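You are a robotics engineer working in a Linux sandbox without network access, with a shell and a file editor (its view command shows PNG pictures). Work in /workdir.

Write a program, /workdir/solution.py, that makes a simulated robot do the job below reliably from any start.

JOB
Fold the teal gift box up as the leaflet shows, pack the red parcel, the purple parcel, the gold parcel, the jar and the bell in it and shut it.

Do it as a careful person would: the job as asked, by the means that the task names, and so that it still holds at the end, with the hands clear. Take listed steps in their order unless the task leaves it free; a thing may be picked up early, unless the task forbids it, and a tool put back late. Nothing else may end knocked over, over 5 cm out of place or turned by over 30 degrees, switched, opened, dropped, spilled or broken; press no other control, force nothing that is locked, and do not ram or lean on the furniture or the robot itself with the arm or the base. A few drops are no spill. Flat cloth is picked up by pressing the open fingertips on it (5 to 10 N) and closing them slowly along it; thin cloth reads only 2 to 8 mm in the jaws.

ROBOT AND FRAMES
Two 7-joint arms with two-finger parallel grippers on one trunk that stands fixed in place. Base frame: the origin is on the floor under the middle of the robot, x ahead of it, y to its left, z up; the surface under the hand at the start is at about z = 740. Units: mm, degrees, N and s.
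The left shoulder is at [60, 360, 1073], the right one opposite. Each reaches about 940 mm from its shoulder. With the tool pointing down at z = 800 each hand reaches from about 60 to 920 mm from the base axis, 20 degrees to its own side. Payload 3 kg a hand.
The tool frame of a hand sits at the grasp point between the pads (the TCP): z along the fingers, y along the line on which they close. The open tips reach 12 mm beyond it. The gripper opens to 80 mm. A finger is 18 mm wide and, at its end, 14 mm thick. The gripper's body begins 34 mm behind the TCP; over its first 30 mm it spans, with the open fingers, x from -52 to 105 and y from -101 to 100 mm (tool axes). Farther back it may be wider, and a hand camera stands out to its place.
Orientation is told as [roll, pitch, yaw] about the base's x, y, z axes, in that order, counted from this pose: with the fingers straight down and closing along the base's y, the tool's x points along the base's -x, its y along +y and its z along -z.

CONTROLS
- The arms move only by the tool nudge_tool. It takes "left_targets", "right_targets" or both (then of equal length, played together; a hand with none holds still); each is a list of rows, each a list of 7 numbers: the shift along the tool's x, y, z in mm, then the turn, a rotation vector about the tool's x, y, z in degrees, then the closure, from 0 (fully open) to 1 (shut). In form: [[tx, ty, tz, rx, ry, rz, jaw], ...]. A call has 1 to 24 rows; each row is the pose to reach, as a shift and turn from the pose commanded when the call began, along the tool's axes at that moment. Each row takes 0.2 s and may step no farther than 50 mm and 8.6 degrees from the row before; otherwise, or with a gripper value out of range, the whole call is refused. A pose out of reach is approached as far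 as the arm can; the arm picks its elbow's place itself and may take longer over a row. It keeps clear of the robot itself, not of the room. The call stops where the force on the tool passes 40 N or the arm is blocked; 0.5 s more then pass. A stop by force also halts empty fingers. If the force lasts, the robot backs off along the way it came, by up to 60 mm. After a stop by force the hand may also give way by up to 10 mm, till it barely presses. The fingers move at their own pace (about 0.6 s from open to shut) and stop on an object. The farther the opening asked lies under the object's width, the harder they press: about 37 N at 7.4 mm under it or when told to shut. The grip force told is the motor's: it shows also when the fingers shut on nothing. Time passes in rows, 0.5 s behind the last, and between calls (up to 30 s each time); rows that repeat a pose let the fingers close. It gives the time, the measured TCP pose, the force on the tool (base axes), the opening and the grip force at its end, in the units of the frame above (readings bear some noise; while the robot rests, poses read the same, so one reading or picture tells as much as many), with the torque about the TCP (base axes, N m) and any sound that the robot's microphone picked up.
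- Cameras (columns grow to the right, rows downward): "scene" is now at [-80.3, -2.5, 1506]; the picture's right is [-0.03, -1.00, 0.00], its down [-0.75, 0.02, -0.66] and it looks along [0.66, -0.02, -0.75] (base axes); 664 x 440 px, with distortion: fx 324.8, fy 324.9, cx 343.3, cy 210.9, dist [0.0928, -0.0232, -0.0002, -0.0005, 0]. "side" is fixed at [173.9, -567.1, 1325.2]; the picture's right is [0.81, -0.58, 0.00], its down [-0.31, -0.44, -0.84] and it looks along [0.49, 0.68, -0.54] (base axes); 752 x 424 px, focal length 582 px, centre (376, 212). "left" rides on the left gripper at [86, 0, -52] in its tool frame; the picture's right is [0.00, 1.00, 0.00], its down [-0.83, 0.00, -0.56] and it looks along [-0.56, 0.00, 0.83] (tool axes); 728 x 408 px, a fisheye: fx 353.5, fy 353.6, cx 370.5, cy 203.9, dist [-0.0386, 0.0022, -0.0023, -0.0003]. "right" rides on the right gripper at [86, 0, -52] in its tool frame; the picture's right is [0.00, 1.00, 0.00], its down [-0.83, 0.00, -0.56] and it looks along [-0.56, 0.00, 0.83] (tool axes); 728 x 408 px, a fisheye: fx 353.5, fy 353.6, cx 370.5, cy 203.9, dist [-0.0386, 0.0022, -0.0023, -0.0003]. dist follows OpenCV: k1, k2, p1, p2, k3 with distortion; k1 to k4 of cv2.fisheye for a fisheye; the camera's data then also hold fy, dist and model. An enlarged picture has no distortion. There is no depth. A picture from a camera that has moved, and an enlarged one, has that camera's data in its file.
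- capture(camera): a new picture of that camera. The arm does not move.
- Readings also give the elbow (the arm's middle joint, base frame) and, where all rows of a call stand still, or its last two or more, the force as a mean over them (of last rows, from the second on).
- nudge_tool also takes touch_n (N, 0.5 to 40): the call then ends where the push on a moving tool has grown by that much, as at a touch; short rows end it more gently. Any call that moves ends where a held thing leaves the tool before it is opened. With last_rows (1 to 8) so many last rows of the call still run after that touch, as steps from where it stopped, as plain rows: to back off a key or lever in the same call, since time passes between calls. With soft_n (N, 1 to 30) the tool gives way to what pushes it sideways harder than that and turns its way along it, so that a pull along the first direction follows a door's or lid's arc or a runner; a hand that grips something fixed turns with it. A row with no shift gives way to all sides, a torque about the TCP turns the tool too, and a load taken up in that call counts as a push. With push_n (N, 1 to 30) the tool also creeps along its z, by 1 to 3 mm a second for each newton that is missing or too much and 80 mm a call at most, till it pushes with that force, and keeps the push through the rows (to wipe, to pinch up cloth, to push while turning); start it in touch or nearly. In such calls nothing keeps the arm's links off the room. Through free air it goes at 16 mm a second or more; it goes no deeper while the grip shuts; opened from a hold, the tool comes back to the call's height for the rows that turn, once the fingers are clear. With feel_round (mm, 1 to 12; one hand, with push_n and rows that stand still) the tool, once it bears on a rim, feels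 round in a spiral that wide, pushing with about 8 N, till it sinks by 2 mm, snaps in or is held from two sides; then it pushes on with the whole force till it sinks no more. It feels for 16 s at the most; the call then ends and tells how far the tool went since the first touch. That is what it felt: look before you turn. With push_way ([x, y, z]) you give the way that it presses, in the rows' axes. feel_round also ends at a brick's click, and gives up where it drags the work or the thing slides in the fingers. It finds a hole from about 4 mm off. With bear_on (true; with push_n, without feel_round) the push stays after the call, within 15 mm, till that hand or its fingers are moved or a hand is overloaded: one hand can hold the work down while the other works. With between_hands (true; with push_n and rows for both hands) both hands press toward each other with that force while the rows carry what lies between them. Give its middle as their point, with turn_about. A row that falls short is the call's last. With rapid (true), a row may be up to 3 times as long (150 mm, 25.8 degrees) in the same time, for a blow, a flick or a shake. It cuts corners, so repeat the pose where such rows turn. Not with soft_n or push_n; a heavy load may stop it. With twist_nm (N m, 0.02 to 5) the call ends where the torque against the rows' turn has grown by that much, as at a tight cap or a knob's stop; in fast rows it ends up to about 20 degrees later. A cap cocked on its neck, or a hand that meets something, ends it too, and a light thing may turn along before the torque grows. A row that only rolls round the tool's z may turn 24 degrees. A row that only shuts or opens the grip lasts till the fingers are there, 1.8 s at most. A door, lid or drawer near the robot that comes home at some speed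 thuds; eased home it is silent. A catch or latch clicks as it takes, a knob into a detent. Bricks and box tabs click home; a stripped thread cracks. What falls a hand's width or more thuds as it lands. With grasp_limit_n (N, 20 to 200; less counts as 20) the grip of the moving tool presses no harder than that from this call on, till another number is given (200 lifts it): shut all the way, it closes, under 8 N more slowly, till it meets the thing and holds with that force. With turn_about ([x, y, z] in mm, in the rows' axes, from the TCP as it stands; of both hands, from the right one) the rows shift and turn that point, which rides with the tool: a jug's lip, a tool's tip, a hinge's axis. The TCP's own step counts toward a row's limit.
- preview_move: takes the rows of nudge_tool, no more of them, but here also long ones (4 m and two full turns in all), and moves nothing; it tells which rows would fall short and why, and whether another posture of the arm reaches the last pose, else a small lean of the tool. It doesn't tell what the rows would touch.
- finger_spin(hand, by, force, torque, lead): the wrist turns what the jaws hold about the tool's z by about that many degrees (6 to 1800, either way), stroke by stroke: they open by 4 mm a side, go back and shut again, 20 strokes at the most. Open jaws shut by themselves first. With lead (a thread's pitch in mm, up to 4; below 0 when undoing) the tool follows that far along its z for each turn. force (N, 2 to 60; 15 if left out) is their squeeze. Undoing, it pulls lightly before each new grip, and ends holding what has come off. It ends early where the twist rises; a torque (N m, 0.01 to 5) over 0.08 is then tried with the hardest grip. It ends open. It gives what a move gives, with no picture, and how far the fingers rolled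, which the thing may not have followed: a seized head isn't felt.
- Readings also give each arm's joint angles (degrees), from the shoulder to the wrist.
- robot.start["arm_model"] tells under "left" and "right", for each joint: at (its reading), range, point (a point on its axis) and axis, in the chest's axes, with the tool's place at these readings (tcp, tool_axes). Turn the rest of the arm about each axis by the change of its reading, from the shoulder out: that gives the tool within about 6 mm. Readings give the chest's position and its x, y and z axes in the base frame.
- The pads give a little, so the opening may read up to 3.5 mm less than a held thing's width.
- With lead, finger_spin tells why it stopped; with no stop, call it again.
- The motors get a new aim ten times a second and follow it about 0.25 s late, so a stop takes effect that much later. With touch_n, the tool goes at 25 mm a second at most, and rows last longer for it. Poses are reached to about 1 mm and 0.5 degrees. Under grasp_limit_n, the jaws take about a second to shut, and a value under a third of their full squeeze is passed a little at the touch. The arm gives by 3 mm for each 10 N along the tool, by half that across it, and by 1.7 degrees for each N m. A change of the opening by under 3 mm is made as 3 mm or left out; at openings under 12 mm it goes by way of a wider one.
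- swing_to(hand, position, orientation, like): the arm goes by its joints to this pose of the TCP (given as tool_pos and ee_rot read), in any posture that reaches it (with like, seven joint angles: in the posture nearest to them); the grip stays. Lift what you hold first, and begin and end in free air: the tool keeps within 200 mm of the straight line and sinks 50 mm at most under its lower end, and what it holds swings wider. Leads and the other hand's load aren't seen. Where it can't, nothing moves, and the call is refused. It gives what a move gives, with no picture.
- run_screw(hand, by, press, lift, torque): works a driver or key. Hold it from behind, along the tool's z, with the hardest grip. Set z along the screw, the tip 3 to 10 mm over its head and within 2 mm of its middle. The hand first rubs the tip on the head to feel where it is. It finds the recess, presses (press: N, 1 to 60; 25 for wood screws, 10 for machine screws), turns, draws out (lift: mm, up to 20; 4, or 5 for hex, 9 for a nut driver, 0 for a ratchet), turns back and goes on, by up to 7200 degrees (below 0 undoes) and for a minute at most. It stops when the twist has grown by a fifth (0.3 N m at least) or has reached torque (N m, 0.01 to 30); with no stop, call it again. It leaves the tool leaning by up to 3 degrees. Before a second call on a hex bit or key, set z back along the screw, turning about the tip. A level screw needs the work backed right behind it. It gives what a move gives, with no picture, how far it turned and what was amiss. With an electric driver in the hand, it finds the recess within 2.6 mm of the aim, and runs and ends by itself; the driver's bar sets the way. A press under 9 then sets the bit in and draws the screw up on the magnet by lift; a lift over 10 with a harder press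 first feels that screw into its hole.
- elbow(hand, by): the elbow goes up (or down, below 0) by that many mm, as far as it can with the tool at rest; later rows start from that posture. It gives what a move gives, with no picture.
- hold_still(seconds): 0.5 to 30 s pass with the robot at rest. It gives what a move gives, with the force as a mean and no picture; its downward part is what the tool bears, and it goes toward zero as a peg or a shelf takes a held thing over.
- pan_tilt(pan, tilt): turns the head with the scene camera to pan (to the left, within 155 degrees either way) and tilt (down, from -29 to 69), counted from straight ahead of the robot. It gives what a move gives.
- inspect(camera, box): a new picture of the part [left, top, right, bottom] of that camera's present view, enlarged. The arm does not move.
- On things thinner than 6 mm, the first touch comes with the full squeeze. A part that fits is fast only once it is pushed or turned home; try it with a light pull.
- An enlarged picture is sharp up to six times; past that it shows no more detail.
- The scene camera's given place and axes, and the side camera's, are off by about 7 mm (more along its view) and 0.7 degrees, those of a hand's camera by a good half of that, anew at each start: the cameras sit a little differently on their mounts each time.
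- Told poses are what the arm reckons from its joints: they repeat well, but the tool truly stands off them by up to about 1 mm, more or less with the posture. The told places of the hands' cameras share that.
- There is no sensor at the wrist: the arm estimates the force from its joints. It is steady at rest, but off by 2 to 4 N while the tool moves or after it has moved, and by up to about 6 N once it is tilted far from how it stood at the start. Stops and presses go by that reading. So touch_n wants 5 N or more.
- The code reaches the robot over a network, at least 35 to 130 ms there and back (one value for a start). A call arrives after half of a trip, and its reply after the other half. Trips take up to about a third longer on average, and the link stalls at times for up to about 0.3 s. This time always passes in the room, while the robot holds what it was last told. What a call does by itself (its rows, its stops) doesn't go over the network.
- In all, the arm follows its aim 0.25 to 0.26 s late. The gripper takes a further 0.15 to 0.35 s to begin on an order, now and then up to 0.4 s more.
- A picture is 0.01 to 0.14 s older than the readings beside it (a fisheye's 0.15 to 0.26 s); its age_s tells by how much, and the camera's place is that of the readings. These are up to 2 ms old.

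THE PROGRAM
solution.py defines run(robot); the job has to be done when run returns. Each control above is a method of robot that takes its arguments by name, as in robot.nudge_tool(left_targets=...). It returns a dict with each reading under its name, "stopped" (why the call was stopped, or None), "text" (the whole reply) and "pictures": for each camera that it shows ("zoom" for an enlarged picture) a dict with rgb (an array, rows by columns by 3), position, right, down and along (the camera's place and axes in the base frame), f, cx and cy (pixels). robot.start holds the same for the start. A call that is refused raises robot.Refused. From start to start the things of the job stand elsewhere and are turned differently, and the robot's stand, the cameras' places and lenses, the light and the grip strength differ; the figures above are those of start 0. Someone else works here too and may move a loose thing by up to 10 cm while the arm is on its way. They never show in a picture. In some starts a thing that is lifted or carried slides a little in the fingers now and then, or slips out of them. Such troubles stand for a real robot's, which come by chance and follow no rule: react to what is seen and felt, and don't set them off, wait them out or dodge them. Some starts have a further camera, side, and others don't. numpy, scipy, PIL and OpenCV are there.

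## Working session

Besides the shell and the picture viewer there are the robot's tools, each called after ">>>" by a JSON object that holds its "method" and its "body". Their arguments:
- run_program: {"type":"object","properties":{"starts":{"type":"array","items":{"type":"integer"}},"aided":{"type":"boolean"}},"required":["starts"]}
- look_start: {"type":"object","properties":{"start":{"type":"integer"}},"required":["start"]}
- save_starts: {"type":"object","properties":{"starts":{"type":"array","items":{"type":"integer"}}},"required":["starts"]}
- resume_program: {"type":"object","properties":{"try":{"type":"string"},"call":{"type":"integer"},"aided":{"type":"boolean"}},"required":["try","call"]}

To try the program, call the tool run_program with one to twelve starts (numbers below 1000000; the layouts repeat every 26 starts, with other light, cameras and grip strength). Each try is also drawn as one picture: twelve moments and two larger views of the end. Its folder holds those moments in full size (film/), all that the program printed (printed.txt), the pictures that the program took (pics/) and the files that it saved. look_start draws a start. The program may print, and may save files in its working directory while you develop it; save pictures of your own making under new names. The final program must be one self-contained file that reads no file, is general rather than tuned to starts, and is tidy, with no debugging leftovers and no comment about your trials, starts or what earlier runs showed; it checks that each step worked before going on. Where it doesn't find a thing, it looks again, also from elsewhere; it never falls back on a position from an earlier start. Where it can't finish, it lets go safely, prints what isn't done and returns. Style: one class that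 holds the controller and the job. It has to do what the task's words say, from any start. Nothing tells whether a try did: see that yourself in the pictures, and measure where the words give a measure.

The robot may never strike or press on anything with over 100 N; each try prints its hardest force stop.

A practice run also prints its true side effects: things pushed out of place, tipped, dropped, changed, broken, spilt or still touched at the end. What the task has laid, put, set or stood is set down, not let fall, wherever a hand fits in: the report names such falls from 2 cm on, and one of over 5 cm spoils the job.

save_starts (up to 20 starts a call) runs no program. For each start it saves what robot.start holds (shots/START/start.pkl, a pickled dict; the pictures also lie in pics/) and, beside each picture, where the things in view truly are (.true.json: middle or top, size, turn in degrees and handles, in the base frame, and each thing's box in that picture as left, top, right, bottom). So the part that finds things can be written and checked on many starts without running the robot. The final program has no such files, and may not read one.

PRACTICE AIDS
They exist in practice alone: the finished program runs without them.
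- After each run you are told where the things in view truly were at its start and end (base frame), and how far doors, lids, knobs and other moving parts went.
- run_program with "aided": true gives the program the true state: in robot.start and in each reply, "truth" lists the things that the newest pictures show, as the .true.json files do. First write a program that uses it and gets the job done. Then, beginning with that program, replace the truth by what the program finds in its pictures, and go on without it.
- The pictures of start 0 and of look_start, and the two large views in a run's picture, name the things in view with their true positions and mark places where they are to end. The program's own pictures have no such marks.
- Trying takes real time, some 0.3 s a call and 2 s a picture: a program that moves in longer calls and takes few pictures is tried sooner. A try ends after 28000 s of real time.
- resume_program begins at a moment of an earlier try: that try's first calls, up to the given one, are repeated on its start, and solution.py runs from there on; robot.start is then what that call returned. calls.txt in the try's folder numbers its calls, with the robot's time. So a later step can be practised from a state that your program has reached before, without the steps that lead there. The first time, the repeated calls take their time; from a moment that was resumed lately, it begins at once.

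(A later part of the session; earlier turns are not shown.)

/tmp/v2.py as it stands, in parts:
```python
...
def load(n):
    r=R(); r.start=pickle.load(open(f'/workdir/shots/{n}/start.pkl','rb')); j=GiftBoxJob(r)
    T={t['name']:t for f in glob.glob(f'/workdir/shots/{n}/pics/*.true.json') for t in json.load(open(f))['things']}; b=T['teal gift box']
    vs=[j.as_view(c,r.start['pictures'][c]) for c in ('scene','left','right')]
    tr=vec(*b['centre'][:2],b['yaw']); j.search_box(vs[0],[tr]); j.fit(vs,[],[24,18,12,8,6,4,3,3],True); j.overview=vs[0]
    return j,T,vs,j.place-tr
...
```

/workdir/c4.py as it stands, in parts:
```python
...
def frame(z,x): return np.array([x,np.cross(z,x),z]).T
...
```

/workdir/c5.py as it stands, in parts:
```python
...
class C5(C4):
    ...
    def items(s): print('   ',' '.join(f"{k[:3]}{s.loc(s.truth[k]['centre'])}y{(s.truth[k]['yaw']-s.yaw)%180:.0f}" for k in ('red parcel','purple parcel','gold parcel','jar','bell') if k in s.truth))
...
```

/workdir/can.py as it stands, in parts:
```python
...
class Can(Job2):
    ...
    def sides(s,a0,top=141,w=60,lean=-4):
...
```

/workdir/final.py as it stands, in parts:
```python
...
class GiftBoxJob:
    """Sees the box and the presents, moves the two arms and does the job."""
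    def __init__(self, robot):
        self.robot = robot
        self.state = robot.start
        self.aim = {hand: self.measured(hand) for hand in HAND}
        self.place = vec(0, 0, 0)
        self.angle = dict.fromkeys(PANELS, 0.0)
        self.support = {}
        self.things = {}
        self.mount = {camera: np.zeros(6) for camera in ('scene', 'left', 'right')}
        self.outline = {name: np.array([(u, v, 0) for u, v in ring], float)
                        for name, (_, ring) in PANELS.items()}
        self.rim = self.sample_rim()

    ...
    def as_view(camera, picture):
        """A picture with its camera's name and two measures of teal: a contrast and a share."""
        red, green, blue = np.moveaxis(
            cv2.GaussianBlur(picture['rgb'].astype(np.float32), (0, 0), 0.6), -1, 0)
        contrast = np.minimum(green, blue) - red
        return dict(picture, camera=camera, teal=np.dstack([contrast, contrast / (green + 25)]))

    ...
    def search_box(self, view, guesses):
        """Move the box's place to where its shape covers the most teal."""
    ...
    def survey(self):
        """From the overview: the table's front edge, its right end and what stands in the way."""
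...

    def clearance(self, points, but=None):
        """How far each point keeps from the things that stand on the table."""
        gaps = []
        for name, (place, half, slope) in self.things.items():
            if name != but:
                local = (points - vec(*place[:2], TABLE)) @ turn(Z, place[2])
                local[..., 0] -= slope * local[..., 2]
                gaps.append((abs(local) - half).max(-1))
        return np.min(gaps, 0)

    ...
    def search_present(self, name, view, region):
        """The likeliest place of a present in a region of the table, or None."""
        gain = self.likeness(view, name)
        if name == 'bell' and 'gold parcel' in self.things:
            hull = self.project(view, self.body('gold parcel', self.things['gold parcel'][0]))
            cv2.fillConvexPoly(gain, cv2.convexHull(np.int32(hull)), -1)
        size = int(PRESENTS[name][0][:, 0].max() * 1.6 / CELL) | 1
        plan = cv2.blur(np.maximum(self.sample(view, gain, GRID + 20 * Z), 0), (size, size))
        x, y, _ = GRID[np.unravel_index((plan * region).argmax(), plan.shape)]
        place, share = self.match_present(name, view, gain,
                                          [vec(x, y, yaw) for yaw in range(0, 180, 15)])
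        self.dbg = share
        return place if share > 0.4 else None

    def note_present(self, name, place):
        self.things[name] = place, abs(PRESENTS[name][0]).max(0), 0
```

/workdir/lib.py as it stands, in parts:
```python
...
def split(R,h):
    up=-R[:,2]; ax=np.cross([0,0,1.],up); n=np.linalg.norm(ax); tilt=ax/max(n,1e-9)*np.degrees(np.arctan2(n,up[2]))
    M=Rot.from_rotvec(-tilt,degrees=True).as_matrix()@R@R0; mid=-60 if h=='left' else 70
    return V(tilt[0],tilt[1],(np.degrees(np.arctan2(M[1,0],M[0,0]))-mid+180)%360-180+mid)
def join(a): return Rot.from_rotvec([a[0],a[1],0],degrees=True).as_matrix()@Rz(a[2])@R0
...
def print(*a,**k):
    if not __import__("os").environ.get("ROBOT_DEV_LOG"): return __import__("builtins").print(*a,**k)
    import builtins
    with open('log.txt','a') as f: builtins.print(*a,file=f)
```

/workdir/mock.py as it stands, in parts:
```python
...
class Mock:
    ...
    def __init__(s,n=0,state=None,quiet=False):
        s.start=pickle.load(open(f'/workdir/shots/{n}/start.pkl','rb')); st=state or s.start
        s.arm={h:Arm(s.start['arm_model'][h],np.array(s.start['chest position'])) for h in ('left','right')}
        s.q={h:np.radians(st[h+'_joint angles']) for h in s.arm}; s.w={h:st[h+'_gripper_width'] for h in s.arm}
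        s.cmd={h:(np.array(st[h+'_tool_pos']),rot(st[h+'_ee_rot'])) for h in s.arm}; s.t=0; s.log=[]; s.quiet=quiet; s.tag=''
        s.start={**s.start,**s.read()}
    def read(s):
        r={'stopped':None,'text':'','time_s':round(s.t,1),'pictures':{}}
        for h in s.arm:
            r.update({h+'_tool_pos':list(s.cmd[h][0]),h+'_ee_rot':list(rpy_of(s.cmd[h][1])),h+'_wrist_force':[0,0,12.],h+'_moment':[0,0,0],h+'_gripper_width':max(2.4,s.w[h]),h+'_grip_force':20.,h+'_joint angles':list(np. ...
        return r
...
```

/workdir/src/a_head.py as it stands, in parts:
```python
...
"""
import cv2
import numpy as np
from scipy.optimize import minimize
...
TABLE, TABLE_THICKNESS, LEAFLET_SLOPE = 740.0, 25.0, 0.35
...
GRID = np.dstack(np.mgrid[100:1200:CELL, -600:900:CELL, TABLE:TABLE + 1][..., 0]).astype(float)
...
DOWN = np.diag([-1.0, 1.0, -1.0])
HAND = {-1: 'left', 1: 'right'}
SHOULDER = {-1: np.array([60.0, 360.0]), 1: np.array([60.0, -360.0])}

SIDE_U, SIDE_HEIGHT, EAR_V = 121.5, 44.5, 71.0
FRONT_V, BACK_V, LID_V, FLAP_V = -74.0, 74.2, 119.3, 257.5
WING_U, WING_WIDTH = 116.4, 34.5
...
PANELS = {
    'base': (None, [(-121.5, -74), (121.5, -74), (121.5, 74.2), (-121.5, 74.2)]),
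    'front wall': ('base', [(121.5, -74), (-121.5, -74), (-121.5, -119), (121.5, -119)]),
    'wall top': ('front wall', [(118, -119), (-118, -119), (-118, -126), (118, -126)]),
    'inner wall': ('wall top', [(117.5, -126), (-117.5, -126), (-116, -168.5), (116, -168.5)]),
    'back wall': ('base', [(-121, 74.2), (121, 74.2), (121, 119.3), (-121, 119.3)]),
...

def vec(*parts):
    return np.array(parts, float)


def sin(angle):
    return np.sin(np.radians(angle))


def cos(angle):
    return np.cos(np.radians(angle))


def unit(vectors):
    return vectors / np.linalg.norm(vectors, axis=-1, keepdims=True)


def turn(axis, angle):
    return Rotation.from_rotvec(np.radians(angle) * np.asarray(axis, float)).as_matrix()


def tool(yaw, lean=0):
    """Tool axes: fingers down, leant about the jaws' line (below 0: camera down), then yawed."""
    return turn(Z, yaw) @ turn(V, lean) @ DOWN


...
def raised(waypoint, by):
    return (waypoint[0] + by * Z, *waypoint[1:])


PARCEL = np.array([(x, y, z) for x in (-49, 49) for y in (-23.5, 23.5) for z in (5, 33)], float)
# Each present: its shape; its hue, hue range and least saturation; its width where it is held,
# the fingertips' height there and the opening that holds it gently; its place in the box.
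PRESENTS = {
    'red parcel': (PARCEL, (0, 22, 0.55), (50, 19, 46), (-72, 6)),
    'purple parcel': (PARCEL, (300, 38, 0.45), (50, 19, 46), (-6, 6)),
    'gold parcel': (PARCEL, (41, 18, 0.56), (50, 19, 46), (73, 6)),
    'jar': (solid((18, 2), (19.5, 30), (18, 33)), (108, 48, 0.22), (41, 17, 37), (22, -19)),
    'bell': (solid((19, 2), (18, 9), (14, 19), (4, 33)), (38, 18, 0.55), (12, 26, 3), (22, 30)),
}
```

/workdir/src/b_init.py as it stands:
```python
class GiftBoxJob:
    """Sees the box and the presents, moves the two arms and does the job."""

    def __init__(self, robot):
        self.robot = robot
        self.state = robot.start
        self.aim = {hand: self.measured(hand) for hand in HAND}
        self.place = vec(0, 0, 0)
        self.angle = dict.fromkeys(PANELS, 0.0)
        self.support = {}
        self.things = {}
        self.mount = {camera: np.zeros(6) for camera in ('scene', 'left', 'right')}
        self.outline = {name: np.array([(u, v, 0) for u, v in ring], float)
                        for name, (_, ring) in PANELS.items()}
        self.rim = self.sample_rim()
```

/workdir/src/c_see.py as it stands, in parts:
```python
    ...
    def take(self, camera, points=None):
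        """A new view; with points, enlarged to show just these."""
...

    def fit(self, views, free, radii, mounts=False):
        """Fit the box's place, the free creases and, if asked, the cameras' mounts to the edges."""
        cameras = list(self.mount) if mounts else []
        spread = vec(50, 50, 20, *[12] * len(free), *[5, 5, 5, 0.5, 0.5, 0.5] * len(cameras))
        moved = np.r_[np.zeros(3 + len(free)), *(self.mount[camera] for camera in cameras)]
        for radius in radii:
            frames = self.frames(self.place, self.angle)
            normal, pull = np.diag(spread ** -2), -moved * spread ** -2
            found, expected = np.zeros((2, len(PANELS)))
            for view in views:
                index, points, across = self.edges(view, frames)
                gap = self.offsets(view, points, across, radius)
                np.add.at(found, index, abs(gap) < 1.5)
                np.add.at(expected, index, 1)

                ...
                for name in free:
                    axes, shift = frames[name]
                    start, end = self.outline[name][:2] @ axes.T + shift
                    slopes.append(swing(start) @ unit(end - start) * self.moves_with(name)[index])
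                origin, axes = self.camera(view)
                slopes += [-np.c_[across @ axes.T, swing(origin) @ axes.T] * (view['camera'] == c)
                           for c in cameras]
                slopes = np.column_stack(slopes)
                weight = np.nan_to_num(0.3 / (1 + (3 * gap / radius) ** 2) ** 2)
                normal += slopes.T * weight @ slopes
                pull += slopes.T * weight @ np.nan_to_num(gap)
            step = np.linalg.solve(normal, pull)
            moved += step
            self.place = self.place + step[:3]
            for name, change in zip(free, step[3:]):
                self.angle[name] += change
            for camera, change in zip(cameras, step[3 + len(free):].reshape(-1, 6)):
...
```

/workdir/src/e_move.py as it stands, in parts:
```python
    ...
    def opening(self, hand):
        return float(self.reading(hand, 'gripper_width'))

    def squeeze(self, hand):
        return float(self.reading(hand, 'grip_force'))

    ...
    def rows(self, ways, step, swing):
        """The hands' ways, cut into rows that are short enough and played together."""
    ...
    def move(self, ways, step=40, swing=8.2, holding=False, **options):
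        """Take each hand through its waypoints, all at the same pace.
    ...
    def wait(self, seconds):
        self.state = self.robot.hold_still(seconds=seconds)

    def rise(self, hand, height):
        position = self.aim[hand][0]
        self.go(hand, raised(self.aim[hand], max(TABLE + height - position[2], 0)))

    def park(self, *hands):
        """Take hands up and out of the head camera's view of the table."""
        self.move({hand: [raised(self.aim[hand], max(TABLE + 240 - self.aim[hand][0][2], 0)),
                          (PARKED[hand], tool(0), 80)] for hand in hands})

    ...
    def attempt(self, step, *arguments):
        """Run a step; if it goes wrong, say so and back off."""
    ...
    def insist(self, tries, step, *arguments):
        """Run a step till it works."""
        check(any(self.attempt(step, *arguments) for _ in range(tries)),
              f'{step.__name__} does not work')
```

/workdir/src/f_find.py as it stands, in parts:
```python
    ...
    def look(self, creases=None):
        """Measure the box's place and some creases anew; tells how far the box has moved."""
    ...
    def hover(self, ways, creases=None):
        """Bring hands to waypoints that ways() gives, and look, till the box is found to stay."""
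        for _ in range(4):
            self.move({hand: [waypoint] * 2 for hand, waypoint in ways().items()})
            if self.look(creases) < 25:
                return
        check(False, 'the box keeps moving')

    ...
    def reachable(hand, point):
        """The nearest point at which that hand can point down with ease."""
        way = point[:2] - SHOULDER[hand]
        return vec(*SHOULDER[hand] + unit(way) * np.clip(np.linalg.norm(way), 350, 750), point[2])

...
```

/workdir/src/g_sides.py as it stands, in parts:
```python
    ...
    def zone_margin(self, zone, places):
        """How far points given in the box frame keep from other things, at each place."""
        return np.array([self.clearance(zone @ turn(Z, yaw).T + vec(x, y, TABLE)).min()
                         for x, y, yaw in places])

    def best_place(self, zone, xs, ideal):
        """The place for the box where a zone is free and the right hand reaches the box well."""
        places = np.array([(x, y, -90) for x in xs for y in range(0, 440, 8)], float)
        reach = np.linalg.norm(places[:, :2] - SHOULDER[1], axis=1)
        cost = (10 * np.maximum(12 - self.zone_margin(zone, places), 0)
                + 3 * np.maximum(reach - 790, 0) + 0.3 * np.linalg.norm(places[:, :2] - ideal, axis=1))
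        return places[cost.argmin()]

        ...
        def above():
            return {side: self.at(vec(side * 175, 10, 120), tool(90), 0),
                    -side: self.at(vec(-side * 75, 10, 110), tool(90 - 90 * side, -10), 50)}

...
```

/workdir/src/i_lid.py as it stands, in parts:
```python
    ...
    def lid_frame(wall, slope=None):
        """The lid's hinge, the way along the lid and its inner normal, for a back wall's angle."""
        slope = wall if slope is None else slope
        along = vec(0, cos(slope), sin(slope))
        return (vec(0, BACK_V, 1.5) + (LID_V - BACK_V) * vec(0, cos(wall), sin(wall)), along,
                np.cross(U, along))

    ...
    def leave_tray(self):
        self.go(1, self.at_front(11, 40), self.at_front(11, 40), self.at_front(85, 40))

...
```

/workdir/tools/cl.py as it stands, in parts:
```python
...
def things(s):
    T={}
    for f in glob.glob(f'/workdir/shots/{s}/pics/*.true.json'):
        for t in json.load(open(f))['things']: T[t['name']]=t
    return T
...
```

```bash
cd /workdir && cat > src/j_pack.py <<'E'

    # ------------------------------------------------------------------ packing

    def search_presents(self, names):
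        """Note where these presents show in the overview."""
        region = (GRID[..., 0] > self.edge) & (GRID[..., 1] > self.table_end + 10)
        region &= self.clearance(GRID, but=PRESENTS) > 10
        for name in names:
            place = self.search_present(name, self.overview, region)
            if place is not None:
                self.note_present(name, place)
        self.region = region

    def see_present(self, hand, name):
        """Find a present with a hand's camera, first near its noted place; tells if it is seen."""
        view = self.take(HAND[hand])
        place = self.search_present(name, view, self.region & (np.linalg.norm(
            GRID[..., :2] - self.things[name][0][:2], axis=-1) < 170))
        if place is not None:
            self.note_present(name, place)
        return place is not None

    def hover_present(self, hand, name):
        """Bring a hand over a present and measure it from there; search anew if it is gone."""
        for height in (150, 150, 260, 150, 260, 150):
            if name not in self.things:
                self.park(*HAND)
                self.overview = self.take('scene')
                self.search_presents([name])
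                continue
            noted = self.things[name][0]
            axes = tool(self.grasp_yaws(hand, name)[0])
            over = self.reachable(hand, vec(*noted[:2], TABLE + height))
            self.rise(hand, 150)
            self.go(hand, *[(over, axes, 80)] * 2)
            if self.see_present(hand, name):
                if np.linalg.norm(self.things[name][0][:2] - noted[:2]) < 30 and height < 200:
                    return
            elif height > 200:
                del self.things[name]
        check(False, f'the {name} is not found')

    def grasp_yaws(self, hand, name):
        """The yaws at which a hand can take a present, the handiest first."""
        place = self.things[name][0]
        way = place[:2] - SHOULDER[hand]
        handy = np.degrees(np.arctan2(way[1], way[0])) + 10 * hand
        if 'parcel' in name:
            return [handy + (place[2] - handy + 90) % 180 - 90]
        return [handy + hand * offset for offset in (30, 50, 10, 70, -10, 90, -30, -50, -70)]

    @staticmethod
    def hand_points(position, axes, opening):
        fingers = [(x, side * (opening / 2 + out), z) for x in (-9, 0, 9) for side in (-1, 1)
                   for out, z in ((0, TIP), (14.5, TIP), (16, -6), (26, -23))]
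        return np.r_[fingers, HAND_BODY] @ axes.T + position

    def plan_grasp(self, hand, name):
        """The grasp that keeps best clear of other things, and its shift from the present's middle.

        At the end of its reach the hand leans outward and takes a parcel by its nearer end.
        """
        place = self.things[name][0]
        width, height, _ = PRESENTS[name][2]

        def grasp(yaw, shift, slack):
            point = vec(*place[:2], TABLE + height) + shift * vec(cos(yaw), sin(yaw), 0)
            way = np.r_[point[:2] - SHOULDER[hand], 0]
            lean = max(np.linalg.norm(way) - VERTICAL_REACH, 0) / 2.9
            axes = turn(unit(np.cross(way, Z)), min(lean, 26)) @ tool(yaw)
            waypoint = point - TIP * axes[:, 2], axes, width + slack
            room = self.clearance(self.hand_points(*waypoint), but=[name]).min()
            return min(room, 8) + slack / 5 - abs(shift) / 8 - lean / 2, waypoint, shift

        shifts = (0, -15, 15, -32) if 'parcel' in name else (0,)
        return max((grasp(yaw, shift, slack) for yaw in self.grasp_yaws(hand, name)
                    for shift in shifts for slack in (22, 16, 10)), key=lambda plan: plan[0])[1:]

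    def holds(self, hand, name):
        return abs(self.opening(hand) - PRESENTS[name][2][0] + 1) < 4 and self.squeeze(hand) > 2.5

    def pick(self, hand, name, grasp):
        """Close gently on a present and lift it over the height of the box's walls."""
        width, _, gentle = PRESENTS[name][2]
        position, axes, _ = grasp
        self.go(hand, raised(grasp, 70), raised(grasp, 28))
        self.go(hand, grasp, step=5, touch_n=8)
        self.go(hand, *[(position, axes, opening) for opening in (width + 6, width + 6)])
        held = position, axes, gentle
        self.go(hand, held, held, held)
        check(self.holds(hand, name), f'the {name} is not in the grip')
        self.go(hand, raised(held, 6), raised(held, 25), raised(held, CARRY), holding=True)
        check(self.holds(hand, name), f'the {name} has slipped out')

    def fetch(self, hand, name, grasp):
        """Move a present to a free spot where the right hand can take it from straight above."""
        place = self.things[name][0]
        spots = GRID[::2, ::2].reshape(-1, 3)
        reach = np.linalg.norm(spots[:, :2] - SHOULDER[1], axis=1)
        spots = spots[(abs(reach - 560) < 180) & (spots[:, 0] > self.edge + 80) & (
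            spots[:, 1] > self.table_end + 80) & (spots[:, 1] < self.place[1] - 200)]
        room = np.minimum(self.clearance(spots, but=[name]), 85)
        spot = spots[(10 * room - np.linalg.norm(spots[:, :2] - place[:2], axis=1)).argmax()]
        shift = np.r_[spot[:2] - place[:2], 0]
        self.pick(hand, name, grasp)
        held = grasp[0] + shift, grasp[1], PRESENTS[name][2][2]
        self.go(hand, raised(held, CARRY), raised(held, 12), raised(held, 4), held, step=25, holding=True)
        loose = (*held[:2], grasp[2])
        self.go(hand, loose, loose, loose, raised(loose, 90))
        self.note_present(name, place + shift)

    def put(self, name, shift):
        """Set the held present down in the box; a parcel first pushes its neighbours along."""
        _, _, (width, height, gentle), (down, push, u, v) = PRESENTS[name]
        axes = tool(90 if 'parcel' in name else 180)

        def pose(u, up, opening=gentle, v=v + shift):
            return self.at(vec(u, v, height + 3 + up), axes, opening)

        while np.linalg.norm(pose(down, 0)[0][:2] - SHOULDER[1]) > VERTICAL_REACH + 5 and down < 0:
            down = push = u = down + 4
        if name == 'purple parcel':
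            down = max(down, self.packed['red parcel'] + 68)
        self.go(1, pose(down, CARRY - 3, v=-10), holding=True)
        self.go(1, pose(down, 40), pose(down, 33), holding=True)
        self.go(1, pose(down, 3), step=5, touch_n=8, holding=True)
        self.go(1, pose(push, 3), step=6, holding=True)
        self.go(1, pose(u, 3), pose(u, 0), pose(u, -0.5), step=12, holding=True)
        check(self.holds(1, name), f'the {name} has slipped out')
        free = u - 1.5 * np.sign(u) * (abs(u) > 50)
        self.go(1, *[pose(free, up, width + 5) for up in (0, 0, 0, 20, 70)])
        self.packed[name] = u
        del self.things[name]

    def note_box(self):
        """Note the open box among the things that a hand has to keep clear of."""
        for name, v, half in (('tray', 15, (126, 95, 50)), ('lid', 175, (142, 75, 190))):
            middle = self.at(vec(0, v, 0), DOWN, 0)[0]
            self.things[name] = vec(*middle[:2], self.place[2]), vec(*half), 0

    def pack(self, name):
        """Take one present from the table to its place in the box."""
        for _ in range(3):
            near = name in self.things and np.linalg.norm(self.things[name][0][:2] - SHOULDER[1]) < 310
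            hand = -1 if near else 1
            if near:
                self.park(1)
            self.hover_present(hand, name)
            grasp, shift = self.plan_grasp(hand, name)
            if not near and grasp[1][2, 2] < -cos(2) and abs(shift) < 20:
                break
            self.fetch(hand, name, grasp)
            if near:
                self.park(-1)
        else:
            check(False, f'the {name} stays out of reach')
        self.pick(1, name, grasp)
        _, height, gentle = PRESENTS[name][2]
        v = (self.aim[1][0][:2] - self.place[:2]) @ vec(-sin(self.place[2]), cos(self.place[2]))
        u = (self.aim[1][0][:2] - self.place[:2]) @ vec(cos(self.place[2]), sin(self.place[2]))
        beside = self.at(vec(max(u, 255), v, height + CARRY), DOWN, gentle)[0], *self.aim[1][1:]
        self.go(1, *[beside][:int(v > 0)], *[self.at(
            vec(215, -10, height + CARRY), tool(90 if 'parcel' in name else 180), gentle)] * 2, holding=True)
        self.look()
        self.note_box()
        self.put(name, shift)
        self.go(1, self.at(vec(230, -10, 130), tool(120), 60))
E
cat > src/k_shut.py <<'E'

    # ------------------------------------------------------------------ shutting

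    def at_corner(self, side, slope, wing, out=0, lift=0):
        """A wing's free edge on the outer pad, with the other fingertip on the lid."""
        pitch = min(25, 170 - slope)
        hinge, along, normal = self.lid_frame(90, slope)
        deep = WING_WIDTH * sin(wing) - 1.5 * cos(wing)
        ledge = 9 * cos(pitch) + 9 * sin(pitch) - 3
        roll = np.degrees(np.arctan2(ledge, 80) + np.arcsin((deep + 1.5) / np.hypot(ledge, 80)))
        edge = WING_U + WING_WIDTH * cos(wing) + 1.5 * sin(wing) + out
        return self.at(hinge + 98 * along + side * edge * U + (deep - lift) * normal,
                       turn(along, -side * roll) @ turn(U, slope - 180 + pitch) @ tool(90),
                       80, side * U, 40, 9)

    def tip_lid(self):
        """Push the lid over with the left hand; the right is a stop in front of the tray."""
        def stop(out, height=30):
            return self.at(vec(-20, FRONT_V - 1.5 - out, height), turn(U, 22) @ tool(90), 80, V, 8.5)

        def push(slope, out=0):
            hinge, along, normal = self.lid_frame(min(slope, 90), slope)
            return self.at(hinge + 127 * along - 30 * U - (1.5 + out + max(12 * sin(55 - slope), 0)) * normal,
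                           turn(U, -35) @ tool(0, -15), 80, V, 40)

        self.hover(lambda: {1: self.at(vec(150, -130, 140), tool(130), 80),
                            -1: self.at(vec(-190, 150, 280), tool(0, -15), 80)},
                   {'back wall': (20, 95), 'lid': (-5, 45)})
        start = self.angle['back wall'] + self.angle['lid']
        self.go(1, stop(25, 100), stop(15), stop(1))
        self.go(-1, raised(push(start, 20), 90), push(start, 20), push(start, 5),
                *[push(slope) for slope in np.linspace(start, 130, int((130 - start) / 6) + 2)])
        self.go(1, stop(12), stop(35, 45), self.at(vec(230, -110, 100), tool(100), 80),
                *[self.at(vec(240, 40, 160), tool(90), 80)] * 2)
        held = push(129, 12), raised(push(129, 15), 40)
        self.angle.update({'back wall': 90, 'lid': 40})
        self.look({'lid': (30, 50)})
        self.go(1, *[self.at_corner(1, 129, 52, out, lift) for out, lift in CORNER_APPROACH])
        self.go(-1, *held, self.at(vec(-200, 70, 220), tool(60), 80))
        self.go(-1, *[self.at_corner(-1, 129, 52, out, lift) for out, lift in CORNER_APPROACH])

    def enter_wings(self):
        """Press both wings in and lower the lid till they stand between the sides."""
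        def both(*poses):
            self.move({side: [self.at_corner(side, *pose) for pose in poses] for side in HAND})

        both((129, 52, 0), (129, 58, -1), (129, 66, -1.5), (129, 74, -2), (129, 82, -2), (130, 89, -2))
        both(*[(slope, 89, -2) for slope in range(133, 149, 3)], (148, 89, 4), (148, 89, 13),
             (150, 89, 24), (154, 89, 24), (157, 89, 24))
        self.go(1, self.at_corner(1, 156, 89, 24, 10), *[self.at_corner(1, 156, 89, 50, 60)] * 2)
        self.angle.update({'lid': 66, 'left wing': 87, 'right wing': 87})

    def tuck_flap(self):
        """Bend the flap in behind the front wall and press the lid home."""
        def stop(out, height=42):
            return self.at(vec(15, BACK_V + 1.5 + out, height), turn(U, -37) @ tool(-90), 80, -V, 8.5)

        def tuck(slope, flap, bite=0, lift=0, roll=11):
            hinge, along, _ = self.lid_frame(90, slope)
            point = hinge + (FLAP_V - LID_V) * along + vec(
                25, 26 * cos(flap) + 1.5 * sin(flap) + bite, 26 * sin(flap) - 1.5 * cos(flap) + lift)
            return self.at(point, turn(U, roll) @ tool(180, -6), 50, -V, 25)

        def home(roll, height):
            return self.at(vec(25, FRONT_V, height), turn(U, roll) @ tool(180, -6), 80, -V, 40)

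        def pressed(*poses):
            self.move({-1: [stop(-0.6 * pose[2]) for pose in poses], 1: [tuck(*pose) for pose in poses]})

        leave = self.at_corner(-1, 156, 89, 24, 10), self.at_corner(-1, 156, 89, 60, 60)
        self.look({'lid': (55, 75)})
        self.go(1, self.at(vec(150, -40, 180), tool(150), 50), *[
            tuck(157, 217, bite, lift, 6) for bite, lift in ((-8, 70), (-8, 25), (-7, 6), (-6, 0))])
        self.go(-1, *leave, self.at(vec(-190, 130, 140), tool(0, -10), 80), stop(70, 90), stop(14), stop(1))
        pressed((157, 217, 0, 0, 7), (157, 226, 1, 0, 8), (157, 235, 2, 0, 9), (157, 245, 3, 0, 10),
                (157.5, 255, 4), (158, 262, 5), (159, 268, 5))
        pressed((162, 268, 5), (164, 268, 5), (166, 268, 4.5), (167.5, 268, 4))
        self.move({-1: [stop(-2)] * 3, 1: [(*tuck(167.5, 268, 4)[:2], 80)] * 3})
        self.move({-1: [stop(-1)] * 5, 1: [home(9 - 4 * step, 51 + step) for step in range(5)]})
        self.wait(3)
        self.go(1, home(-7, 60), home(-5, 70), home(0, 110), self.at(vec(170, -110, 130), tool(140), 80))
        self.go(-1, stop(8), stop(30, 120), self.at(vec(-200, 60, 150), tool(-10), 80))
        self.angle.update({'back wall': 88, 'lid': 92, 'flap': 88})

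    def shut(self):
        self.tip_lid()
        self.enter_wings()
        self.tuck_flap()
        self.wait(2)
        self.look({'lid': (20, 95), 'flap': (40, 100)})
        check(self.angle['back wall'] + self.angle['lid'] > 174, 'the lid stands open')
E
cat > src/z_run.py <<'E'

    # ------------------------------------------------------------------ the job

    def prepare(self):
        """Survey the table and choose where to fold."""
        self.insist(4, self.calibrate)
        self.survey()
        self.search_presents(PRESENTS)
        self.bench = self.best_place(FOLD_ZONE, self.edge + np.arange(60, 141, 8),
                                     (max(490, self.edge + 95), 190))

    def fold_sides(self):
        for side in (-1, 1):
            self.insist(3, self.bring_side, side, side, self.bench)
            self.go(side, self.at(vec(side * 260, 0, 150), tool(90 * side + 60), 54))
        for side in (1, -1):
            self.insist(3, self.fold_side, side)

    def fold_tray(self):
        self.insist(3, self.fold_front)

    def fold_cover(self):
        self.insist(2, self.fold_lid, self.best_place(
            LID_ZONE, self.edge + np.arange(76, 260, 8), (490, 190)))

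    def pack_all(self):
        self.park(-1)
        spot = self.best_place(PACK_ZONE, self.edge + np.arange(92, 260, 8), (490, 150))
        if np.linalg.norm(spot - self.place) > 25:
            self.insist(3, self.take_tray, spot)
            self.leave_tray()
        self.note_box()
        for name in PRESENTS:
            self.insist(6, self.pack, name)

    def shut_box(self):
        self.insist(2, self.shut)

    def run(self):
        stages = [('find the box', self.prepare), ('fold the sides', self.fold_sides),
                  ('fold the front wall', self.fold_tray), ('fold the lid', self.fold_cover),
                  ('pack the presents', self.pack_all), ('shut the box', self.shut_box)]
        while stages and self.attempt(stages[0][1]):
            stages.pop(0)
        self.attempt(self.park, *HAND)
        print('Not done: ' + ', '.join(name for name, _ in stages) if stages else 'Done.')


def run(robot):
    GiftBoxJob(robot).run()
E
python - <<'E'
import re
p='/workdir/src/a_head.py'; s=open(p).read()
s=s.replace('import cv2\n','import re\n\nimport cv2\n')
s=s.replace("SHOULDER = {-1: np.array([60.0, 360.0]), 1: np.array([60.0, -360.0])}\n","""END = {-1: 'front', 1: 'back'}
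SHOULDER = {-1: np.array([60.0, 360.0]), 1: np.array([60.0, -360.0])}
PARKED = {-1: np.array([480.0, 560.0, 1050.0]), 1: np.array([480.0, -520.0, 1050.0])}
TIP, PAD, VERTICAL_REACH, BATCH, CARRY = 12, 9, 785, 21, 56
HAND_BODY = [(x, y, z) for y in range(-100, 101, 25) for x, z in ((-19, -35), (19, -35), (-30, -100), (30, -100))]
HAND_BODY += [(x, y, z) for x in (-52, 108) for y in (-15, 15) for z in (-42, -80)]
CORNER_APPROACH = (45, 45), (10, 25), (6, 5), (6, 0)
""")
s=s.replace("def vec(*parts):","def check(condition, trouble):\n    if not condition:\n        raise RuntimeError(trouble)\n\n\ndef vec(*parts):")
s=s.replace("PARCEL = np.array(",'''def patch(half_width, near, far, height):
    """Points that cover a level rectangle of the box frame."""
    return np.array([(u, v, height) for u in np.linspace(-half_width, half_width, 15)
                     for v in np.linspace(near, far, int((far - near) / 30) + 2)])


# The room that box and hands need while the tray is folded, the lid is folded and it is packed.
FOLD_ZONE = np.r_[patch(245, -115, 115, 20), patch(152, -170, 296, 0)]
LID_ZONE = np.r_[patch(135, -90, 296, 0), patch(255, 150, 290, 20)]
PACK_ZONE = np.r_[patch(155, -80, 100, 0), patch(215, 100, 250, 30), patch(120, 200, 350, 190)]
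PARCEL = np.array(''')
s=s.replace("(-72, 6)","(-72, -72, -72, 6)").replace("(-6, 6)","(-4, -10, -4, 6)").replace("(73, 6)","(65, 35.5, 73, 6)").replace("(22, -19)","(22, 22, 22, -19)").replace("(22, 30)","(22, 22, 22, 30)")
s=s.replace("its place in the box.","in the box, the u\n# where it comes down, the u to which it pushes, and its final u and v.")
open(p,'w').write(s)
p='/workdir/src/b_init.py'; s=open(p).read()
s=s.replace("        self.things = {}\n","        self.things = {}\n        self.packed = {}\n        self.floor = dict.fromkeys(HAND, 1.0)\n        self.overview = self.region = self.bench = self.edge = self.table_end = None\n")
open(p,'w').write(s)
p='/workdir/src/c_see.py'; s=open(p).read()
s=s.replace("def fit(self, views, free, radii, mounts=False):","def fit(self, views, free, radii, mounts=False, ignored=()):")
s=s.replace("        for radius in radii:\n","        trusted = sum(map(self.moves_with, ignored), np.zeros(len(PANELS))) == 0\n        for radius in radii:\n")
s=s.replace("weight = np.nan_to_num(0.3 / (1 + (3 * gap / radius) ** 2) ** 2)","weight = np.nan_to_num(0.3 / (1 + (3 * gap / radius) ** 2) ** 2) * trusted[index]")
open(p,'w').write(s)
p='/workdir/src/d_table.py'; s=open(p).read()
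s=s.replace("        self.dbg = share\n","").replace("def clearance(self, points, but=None):","def clearance(self, points, but=()):").replace("if name != but:","if name not in but:")
open(p,'w').write(s)
E
python tools/build.py && python -c "import final" && wc -l final.py; cat /tmp/v2.py; cat /tmp/v4.py
```

```text
1333 final.py
from v1 import *
def load(n):
    r=R(); r.start=pickle.load(open(f'/workdir/shots/{n}/start.pkl','rb')); j=GiftBoxJob(r)
    T={t['name']:t for f in glob.glob(f'/workdir/shots/{n}/pics/*.true.json') for t in json.load(open(f))['things']}; b=T['teal gift box']
    vs=[j.as_view(c,r.start['pictures'][c]) for c in ('scene','left','right')]
    tr=vec(*b['centre'][:2],b['yaw']); j.search_box(vs[0],[tr]); j.fit(vs,[],[24,18,12,8,6,4,3,3],True); j.overview=vs[0]
    return j,T,vs,j.place-tr
if __name__=='__main__':
  ims=[]
  for n in range(26):
    j,T,vs,e=load(n); j.map_table(); c,w,l=j.dbg
    im=c[:,:,::-1].copy(); im[~w]=im[~w]//2+np.uint8([0,0,110]); im[l]=im[l]//2+np.uint8([120,0,0])
    for p in j.cell(j.foot): im[p[0],p[1]]=(0,255,0)
    im[j.cell([j.edge,0])[0]]=(0,255,255); im[:,j.cell([0,j.table_end])[1]]=(0,255,255)
    im=im[::-1,::-1].copy(); cv2.putText(im,str(n),(5,15),0,.5,(255,255,255),1); ims.append(im)
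    print(n,f'edge {j.edge:.0f} end {j.table_end} foot',j.foot[[0,len(j.foot)//2,-1]].ravel(),j.foot[:,0].min()-j.edge)
  ims+=[ims[0]*0]*4
  cv2.imwrite('/workdir/view/m.png',np.vstack([np.hstack(ims[i:i+5]) for i in range(0,30,5)]))
from v2 import *
S={k:[] for k in list(PRESENTS)+['wood']}; crops=[]
for n in range(26):
    j,T,vs,e=load(n)
    for v in (vs[0],vs[2]):
        hsv=cv2.cvtColor(v['rgb'].astype(np.float32)+3,cv2.COLOR_RGB2HSV)
        for k in PRESENTS:
            t=T[k]; tr=vec(*t['centre'][:2],t['yaw'])+e*(1,1,0); px=j.project(v,j.body(k,tr))
            if px.min()<25 or (v is vs[2] and px[:,1].max()>290): continue
            m=np.zeros(hsv.shape[:2],np.uint8); cv2.fillConvexPoly(m,cv2.convexHull(np.int32(px)),1)
            S[k].append(hsv[cv2.erode(m,np.ones((5,5),np.uint8))>0])
            if k in('bell',): S['wood'].append(hsv[cv2.dilate(m,np.ones((15,15),np.uint8))>cv2.dilate(m,np.ones((9,9),np.uint8))])
            if k in ('jar','bell','gold parcel') and v is vs[2]:
                c=px.mean(0).astype(int); im=v['rgb'][:,:,::-1].copy(); cv2.polylines(im,[cv2.convexHull(np.int32(px))],True,(255,255,255),1); r=60 if 'parcel' in k else 30
                im=im[max(c[1]-r,0):c[1]+r,max(c[0]-r,0):c[0]+r]; crops.append(cv2.resize(im,(180,180)))
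    if n in (0,3,7,20):
        xs=np.arange(-40,30,3)+{0:411,3:312,7:506,20:563}[n]; P=np.dstack(np.broadcast_arrays(xs[:,None],np.arange(-200,0,4)[None],740)).astype(float)
        print(n,xs[0],j.sample(vs[0],vs[0]['rgb'],P).mean((1,2)).astype(int))
for k,a in S.items():
    a=np.vstack(a); h=(a[:,0]+30)%360-30
    print(k,'hue',np.percentile(h,[2,10,50,90,98]),'sat',100*np.percentile(a[:,1],[2,10,50,90,98]),'v',np.percentile(a[:,2],[2,10,50,90,98]))
crops=crops[:40]; cv2.imwrite('/workdir/view/m.png',np.vstack([np.hstack(crops[i:i+8]) for i in range(0,len(crops)//8*8,8)]))
```

```bash
cd /workdir && wc -l src/* && cat > tools/dry.py <<'E'
"""Dry run of final.py on the kinematic mock: reach, joint margins, arm gap, clearance per step."""
import sys; sys.path.insert(0,'/workdir')
import final, pickle, json, glob, numpy as np, inspect, collections
from final import *
from mock import Mock
final.check=lambda c,t:None
class M(Mock):
    def nudge_tool(s,**k):
        for h in ('left','right'):
            t=k.get(h+'_targets')
            if t:
                assert len(t)<=24; p=np.zeros(3); r=Rotation.identity()
                for x in t:
                    q=Rotation.from_rotvec(x[3:6],degrees=True)
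                    assert np.linalg.norm(np.array(x[:3])-p)<50 and np.degrees((r.inv()*q).magnitude())<8.6,(s.tag,x); p=np.array(x[:3]); r=q
        return super().nudge_tool(**k)
    def hold_still(s,seconds): s.t+=seconds; return s.read()
STEPS='calibrate rock prise drag lift_side bring_side hold_down push_side fold_ear fold_side raise_front roll_front lock_front fold_front take_tray raise_back fold_wing fold_lid hover_present pick fetch put pack tip_lid enter_wings tuck_flap fold_sides pack_all run'.split()
class Dry(GiftBoxJob):
    def __init__(s,n):
        s.n=n; super().__init__(M(n,quiet=True)); s.clear=collections.defaultdict(lambda:(999,'')); s.target=None; s.notes=[]
        s.T={t['name']:t for f in glob.glob(f'/workdir/shots/{n}/pics/*.true.json') for t in json.load(open(f))['things']}
    def take(s,camera,points=None): return s.as_view(camera,s.robot.start['pictures'][camera])
    def calibrate(s):
        b=s.T['teal gift box']; s.overview=s.take('scene'); vs=[s.take(c) for c in ('scene','left','right')]
        s.search_box(vs[0],[vec(*b['centre'][:2],b['yaw'])]); s.fit(vs,[],[24,18,12,8,6,4,3,3],True)
        s.find_box=lambda y:None; s.fit=lambda *a,**k:None; m={k:v.copy() for k,v in s.mount.items()}
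        super().calibrate(); s.mount=m
    def search_presents(s,names):
        for k in names: t=s.T[k]; s.note_present(k,vec(*t['centre'][:2],t['yaw']))
    def look(s,c=None): return 0
    def see_present(s,h,n): s.target=n; return True
    def rock(s,h,sd): super().rock(h,sd); s.angle[f'{HAND[sd]} side']=16; s.floor[h]=1
    def best_place(s,zone,*a):
        p=super().best_place(zone,*a); s.notes.append(f'{p[:2].astype(int)}m{s.zone_margin(zone,[p])[0]:.0f}'); return p
    def path_to(s,g,h,sd):
        p=super().path_to(g,h,sd)
        if np.linalg.norm(g-s.place)>40: s.notes.append(f'path m{s.zone_margin(s.rim[1][s.rim[3]],p).min():.0f}')
        return p
    def fetch(s,h,n,g): s.notes.append(f'fetch {n[:4]} {np.degrees(np.arccos(-g[1][2,2])):.0f}'); super().fetch(h,n,g)
    def nudge(s,rows,**k):
        names=[f.function for f in inspect.stack(0)]; tag=next(n for n in names if n in STEPS); s.robot.tag=tag
        for name in s.things:
            if name==s.target or (name in('tray','lid') and tag not in('pick','fetch','hover_present','pack')): continue
            others=[o for o in s.things if o!=name]
            c=min(s.clearance(s.hand_points(*w),others).min() for row in rows.values() for w in row)
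            s.clear[tag]=min(s.clear[tag],(round(c),name.split()[0]))
        super().nudge(rows,**k)
def one(n):
    j=Dry(n); j.run(); out=[f'{n} t{j.robot.t:.0f} edge {j.edge:.0f} '+' '.join(j.notes)]
    by=collections.defaultdict(list)
    for l in j.robot.log: by[l[0]].append(l)
    for tag,L in by.items():
        g=min(l[1] for l in L); e=max(l[2] for l in L); lim=min(l[3] for l in L); dq=max(l[4] for l in L); c=j.clear[tag]
        bad=[x for x,ok in ((f'gap{g}',g>8),(f'err{e}',e<2),(f'{lim[1]}:{lim[0]}',lim[0]>2),(f'dq{dq}',dq<32),(f'{c[1]}{c[0]}',c[0]>5)) if not ok]
        if bad: out.append(f'{tag}[{" ".join(bad)}]')
    return ' '.join(out)
if __name__=='__main__':
    from multiprocessing import Pool
    final.print=lambda *a:None
    ns=[int(a) for a in sys.argv[1:]] or range(26)
    with Pool(2) as p:
        for o in p.imap(one,ns): print(o,flush=True)
E
export OMP_NUM_THREADS=1 OPENBLAS_NUM_THREADS=1; time python tools/dry.py 0 1
```

```text
  116 src/a_head.py
   19 src/b_init.py
  202 src/c_see.py
   89 src/d_table.py
  131 src/e_move.py
   81 src/f_find.py
  198 src/g_sides.py
   82 src/h_front.py
  107 src/i_lid.py
  167 src/j_pack.py
   91 src/k_shut.py
   50 src/z_run.py
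 1333 totalmultiprocessing.pool.RemoteTraceback: 
"""
Traceback (most recent call last):
  File "/workdir/tools/dry.py", line 50, in one
    j=Dry(n); j.run(); out=[f'{n} t{j.robot.t:.0f} edge {j.edge:.0f} '+' '.join(j.notes)]
              ~~~~~^^
  File "/workdir/final.py", line 1326, in run
    while stages and self.attempt(stages[0][1]):
                     ~~~~~~~~~~~~^^^^^^^^^^^^^^
  File "/workdir/final.py", line 547, in attempt
    step(*arguments)
    ~~~~^^^^^^^^^^^^
  File "/workdir/final.py", line 1289, in prepare
    self.insist(4, self.calibrate)
    ~~~~~~~~~~~^^^^^^^^^^^^^^^^^^^
  File "/workdir/final.py", line 556, in insist
    check(any(self.attempt(step, *arguments) for _ in range(tries)),
          ~~~^^^^^^^^^^^^^^^^^^^^^^^^^^^^^^^^^^^^^^^^^^^^^^^^^^^^^^
  File "/workdir/final.py", line 556, in <genexpr>
    check(any(self.attempt(step, *arguments) for _ in range(tries)),
              ~~~~~~~~~~~~^^^^^^^^^^^^^^^^^^
  File "/workdir/final.py", line 547, in attempt
    step(*arguments)
    ~~~~^^^^^^^^^^^^
  File "/workdir/tools/dry.py", line 25, in calibrate
    b=s.T['teal gift box']; s.overview=s.take('scene'); vs=[s.take(c) for c in ('scene','left','right')]
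                                       ~~~~~~^^^^^^^^^
  File "/workdir/tools/dry.py", line 23, in take
    def take(s,camera,points=None): return s.as_view(camera,s.robot.start['pictures'][camera])
                                                            ~~~~~~~~~~~~~~~~~~~~~~~~~^^^^^^^^
KeyError: 'scene'
"""

The above exception was the direct cause of the following exception:

Traceback (most recent call last):
  File "/workdir/tools/dry.py", line 63, in <module>
    for o in p.imap(one,ns): print(o,flush=True)
             ~~~~~~^^^^^^^^
KeyError: 'scene'

real	0m0.978s
user	0m1.112s
sys	0m0.106s
```

```bash
cd /workdir && sed -i "s/s.start={\*\*s.start,\*\*s.read()}/s.start={**s.start,**s.read(),'pictures':s.start['pictures']}/" mock.py && export OMP_NUM_THREADS=1 OPENBLAS_NUM_THREADS=1; time python tools/dry.py 0 1
```

```text
0 t459 edge 409 [469 192]m3 path m-7 [493 168]m-1 [501 184]m19 prise[red2] bring_side[dq38] fold_side[gap-30] hold_down[gap-16] push_side[gap-38 dq48] fold_ear[gap-27 lj3:0 dq53 left-3] raise_front[gap-20] roll_front[gap-3] raise_back[lj1:0] fold_wing[lj1:0 left-19] pack[lid-27] put[gap6] tip_lid[gap1] tuck_flap[gap-89]
1 t513 edge 463 [523 312]m16 path m14 [571 288]m12 [555 208]m-3 fetch purp 0 fetch gold 22 fetch gold 0 fetch gold 0 lift_side[err357 rj2:0] rock[err257 rj2:0] prise[err345 rj2:0 red2] drag[err333 rj2:0] bring_side[err367 rj2:0] fold_sides[err443 rj2:0] fold_side[err437 rj2:0] hold_down[err271 rj2:0] push_side[gap2 err377 rj2:0] fold_ear[gap-1 err425 rj2:0] fold_front[gap-15 err468 rj2:0] raise_front[err518 rj2:0] roll_front[gap-37 err464 rj2:0] lock_front[err259 rj2:0] take_tray[err372 rj2:0] raise_back[gap-54 err490 lj2:0 dq52] fold_lid[err527 lj2:0] fold_wing[err500 lj2:0 dq74 purple-4] hover_present[lid-5] pick[lid-5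] pack[lid-27] fetch[lid-2] tip_lid[gap-14 err64 dq38] tuck_flap[gap-63 err484 lj2:0] run[err574 lj2:0]
real	0m30.687s
user	0m36.214s
sys	0m0.214s
```

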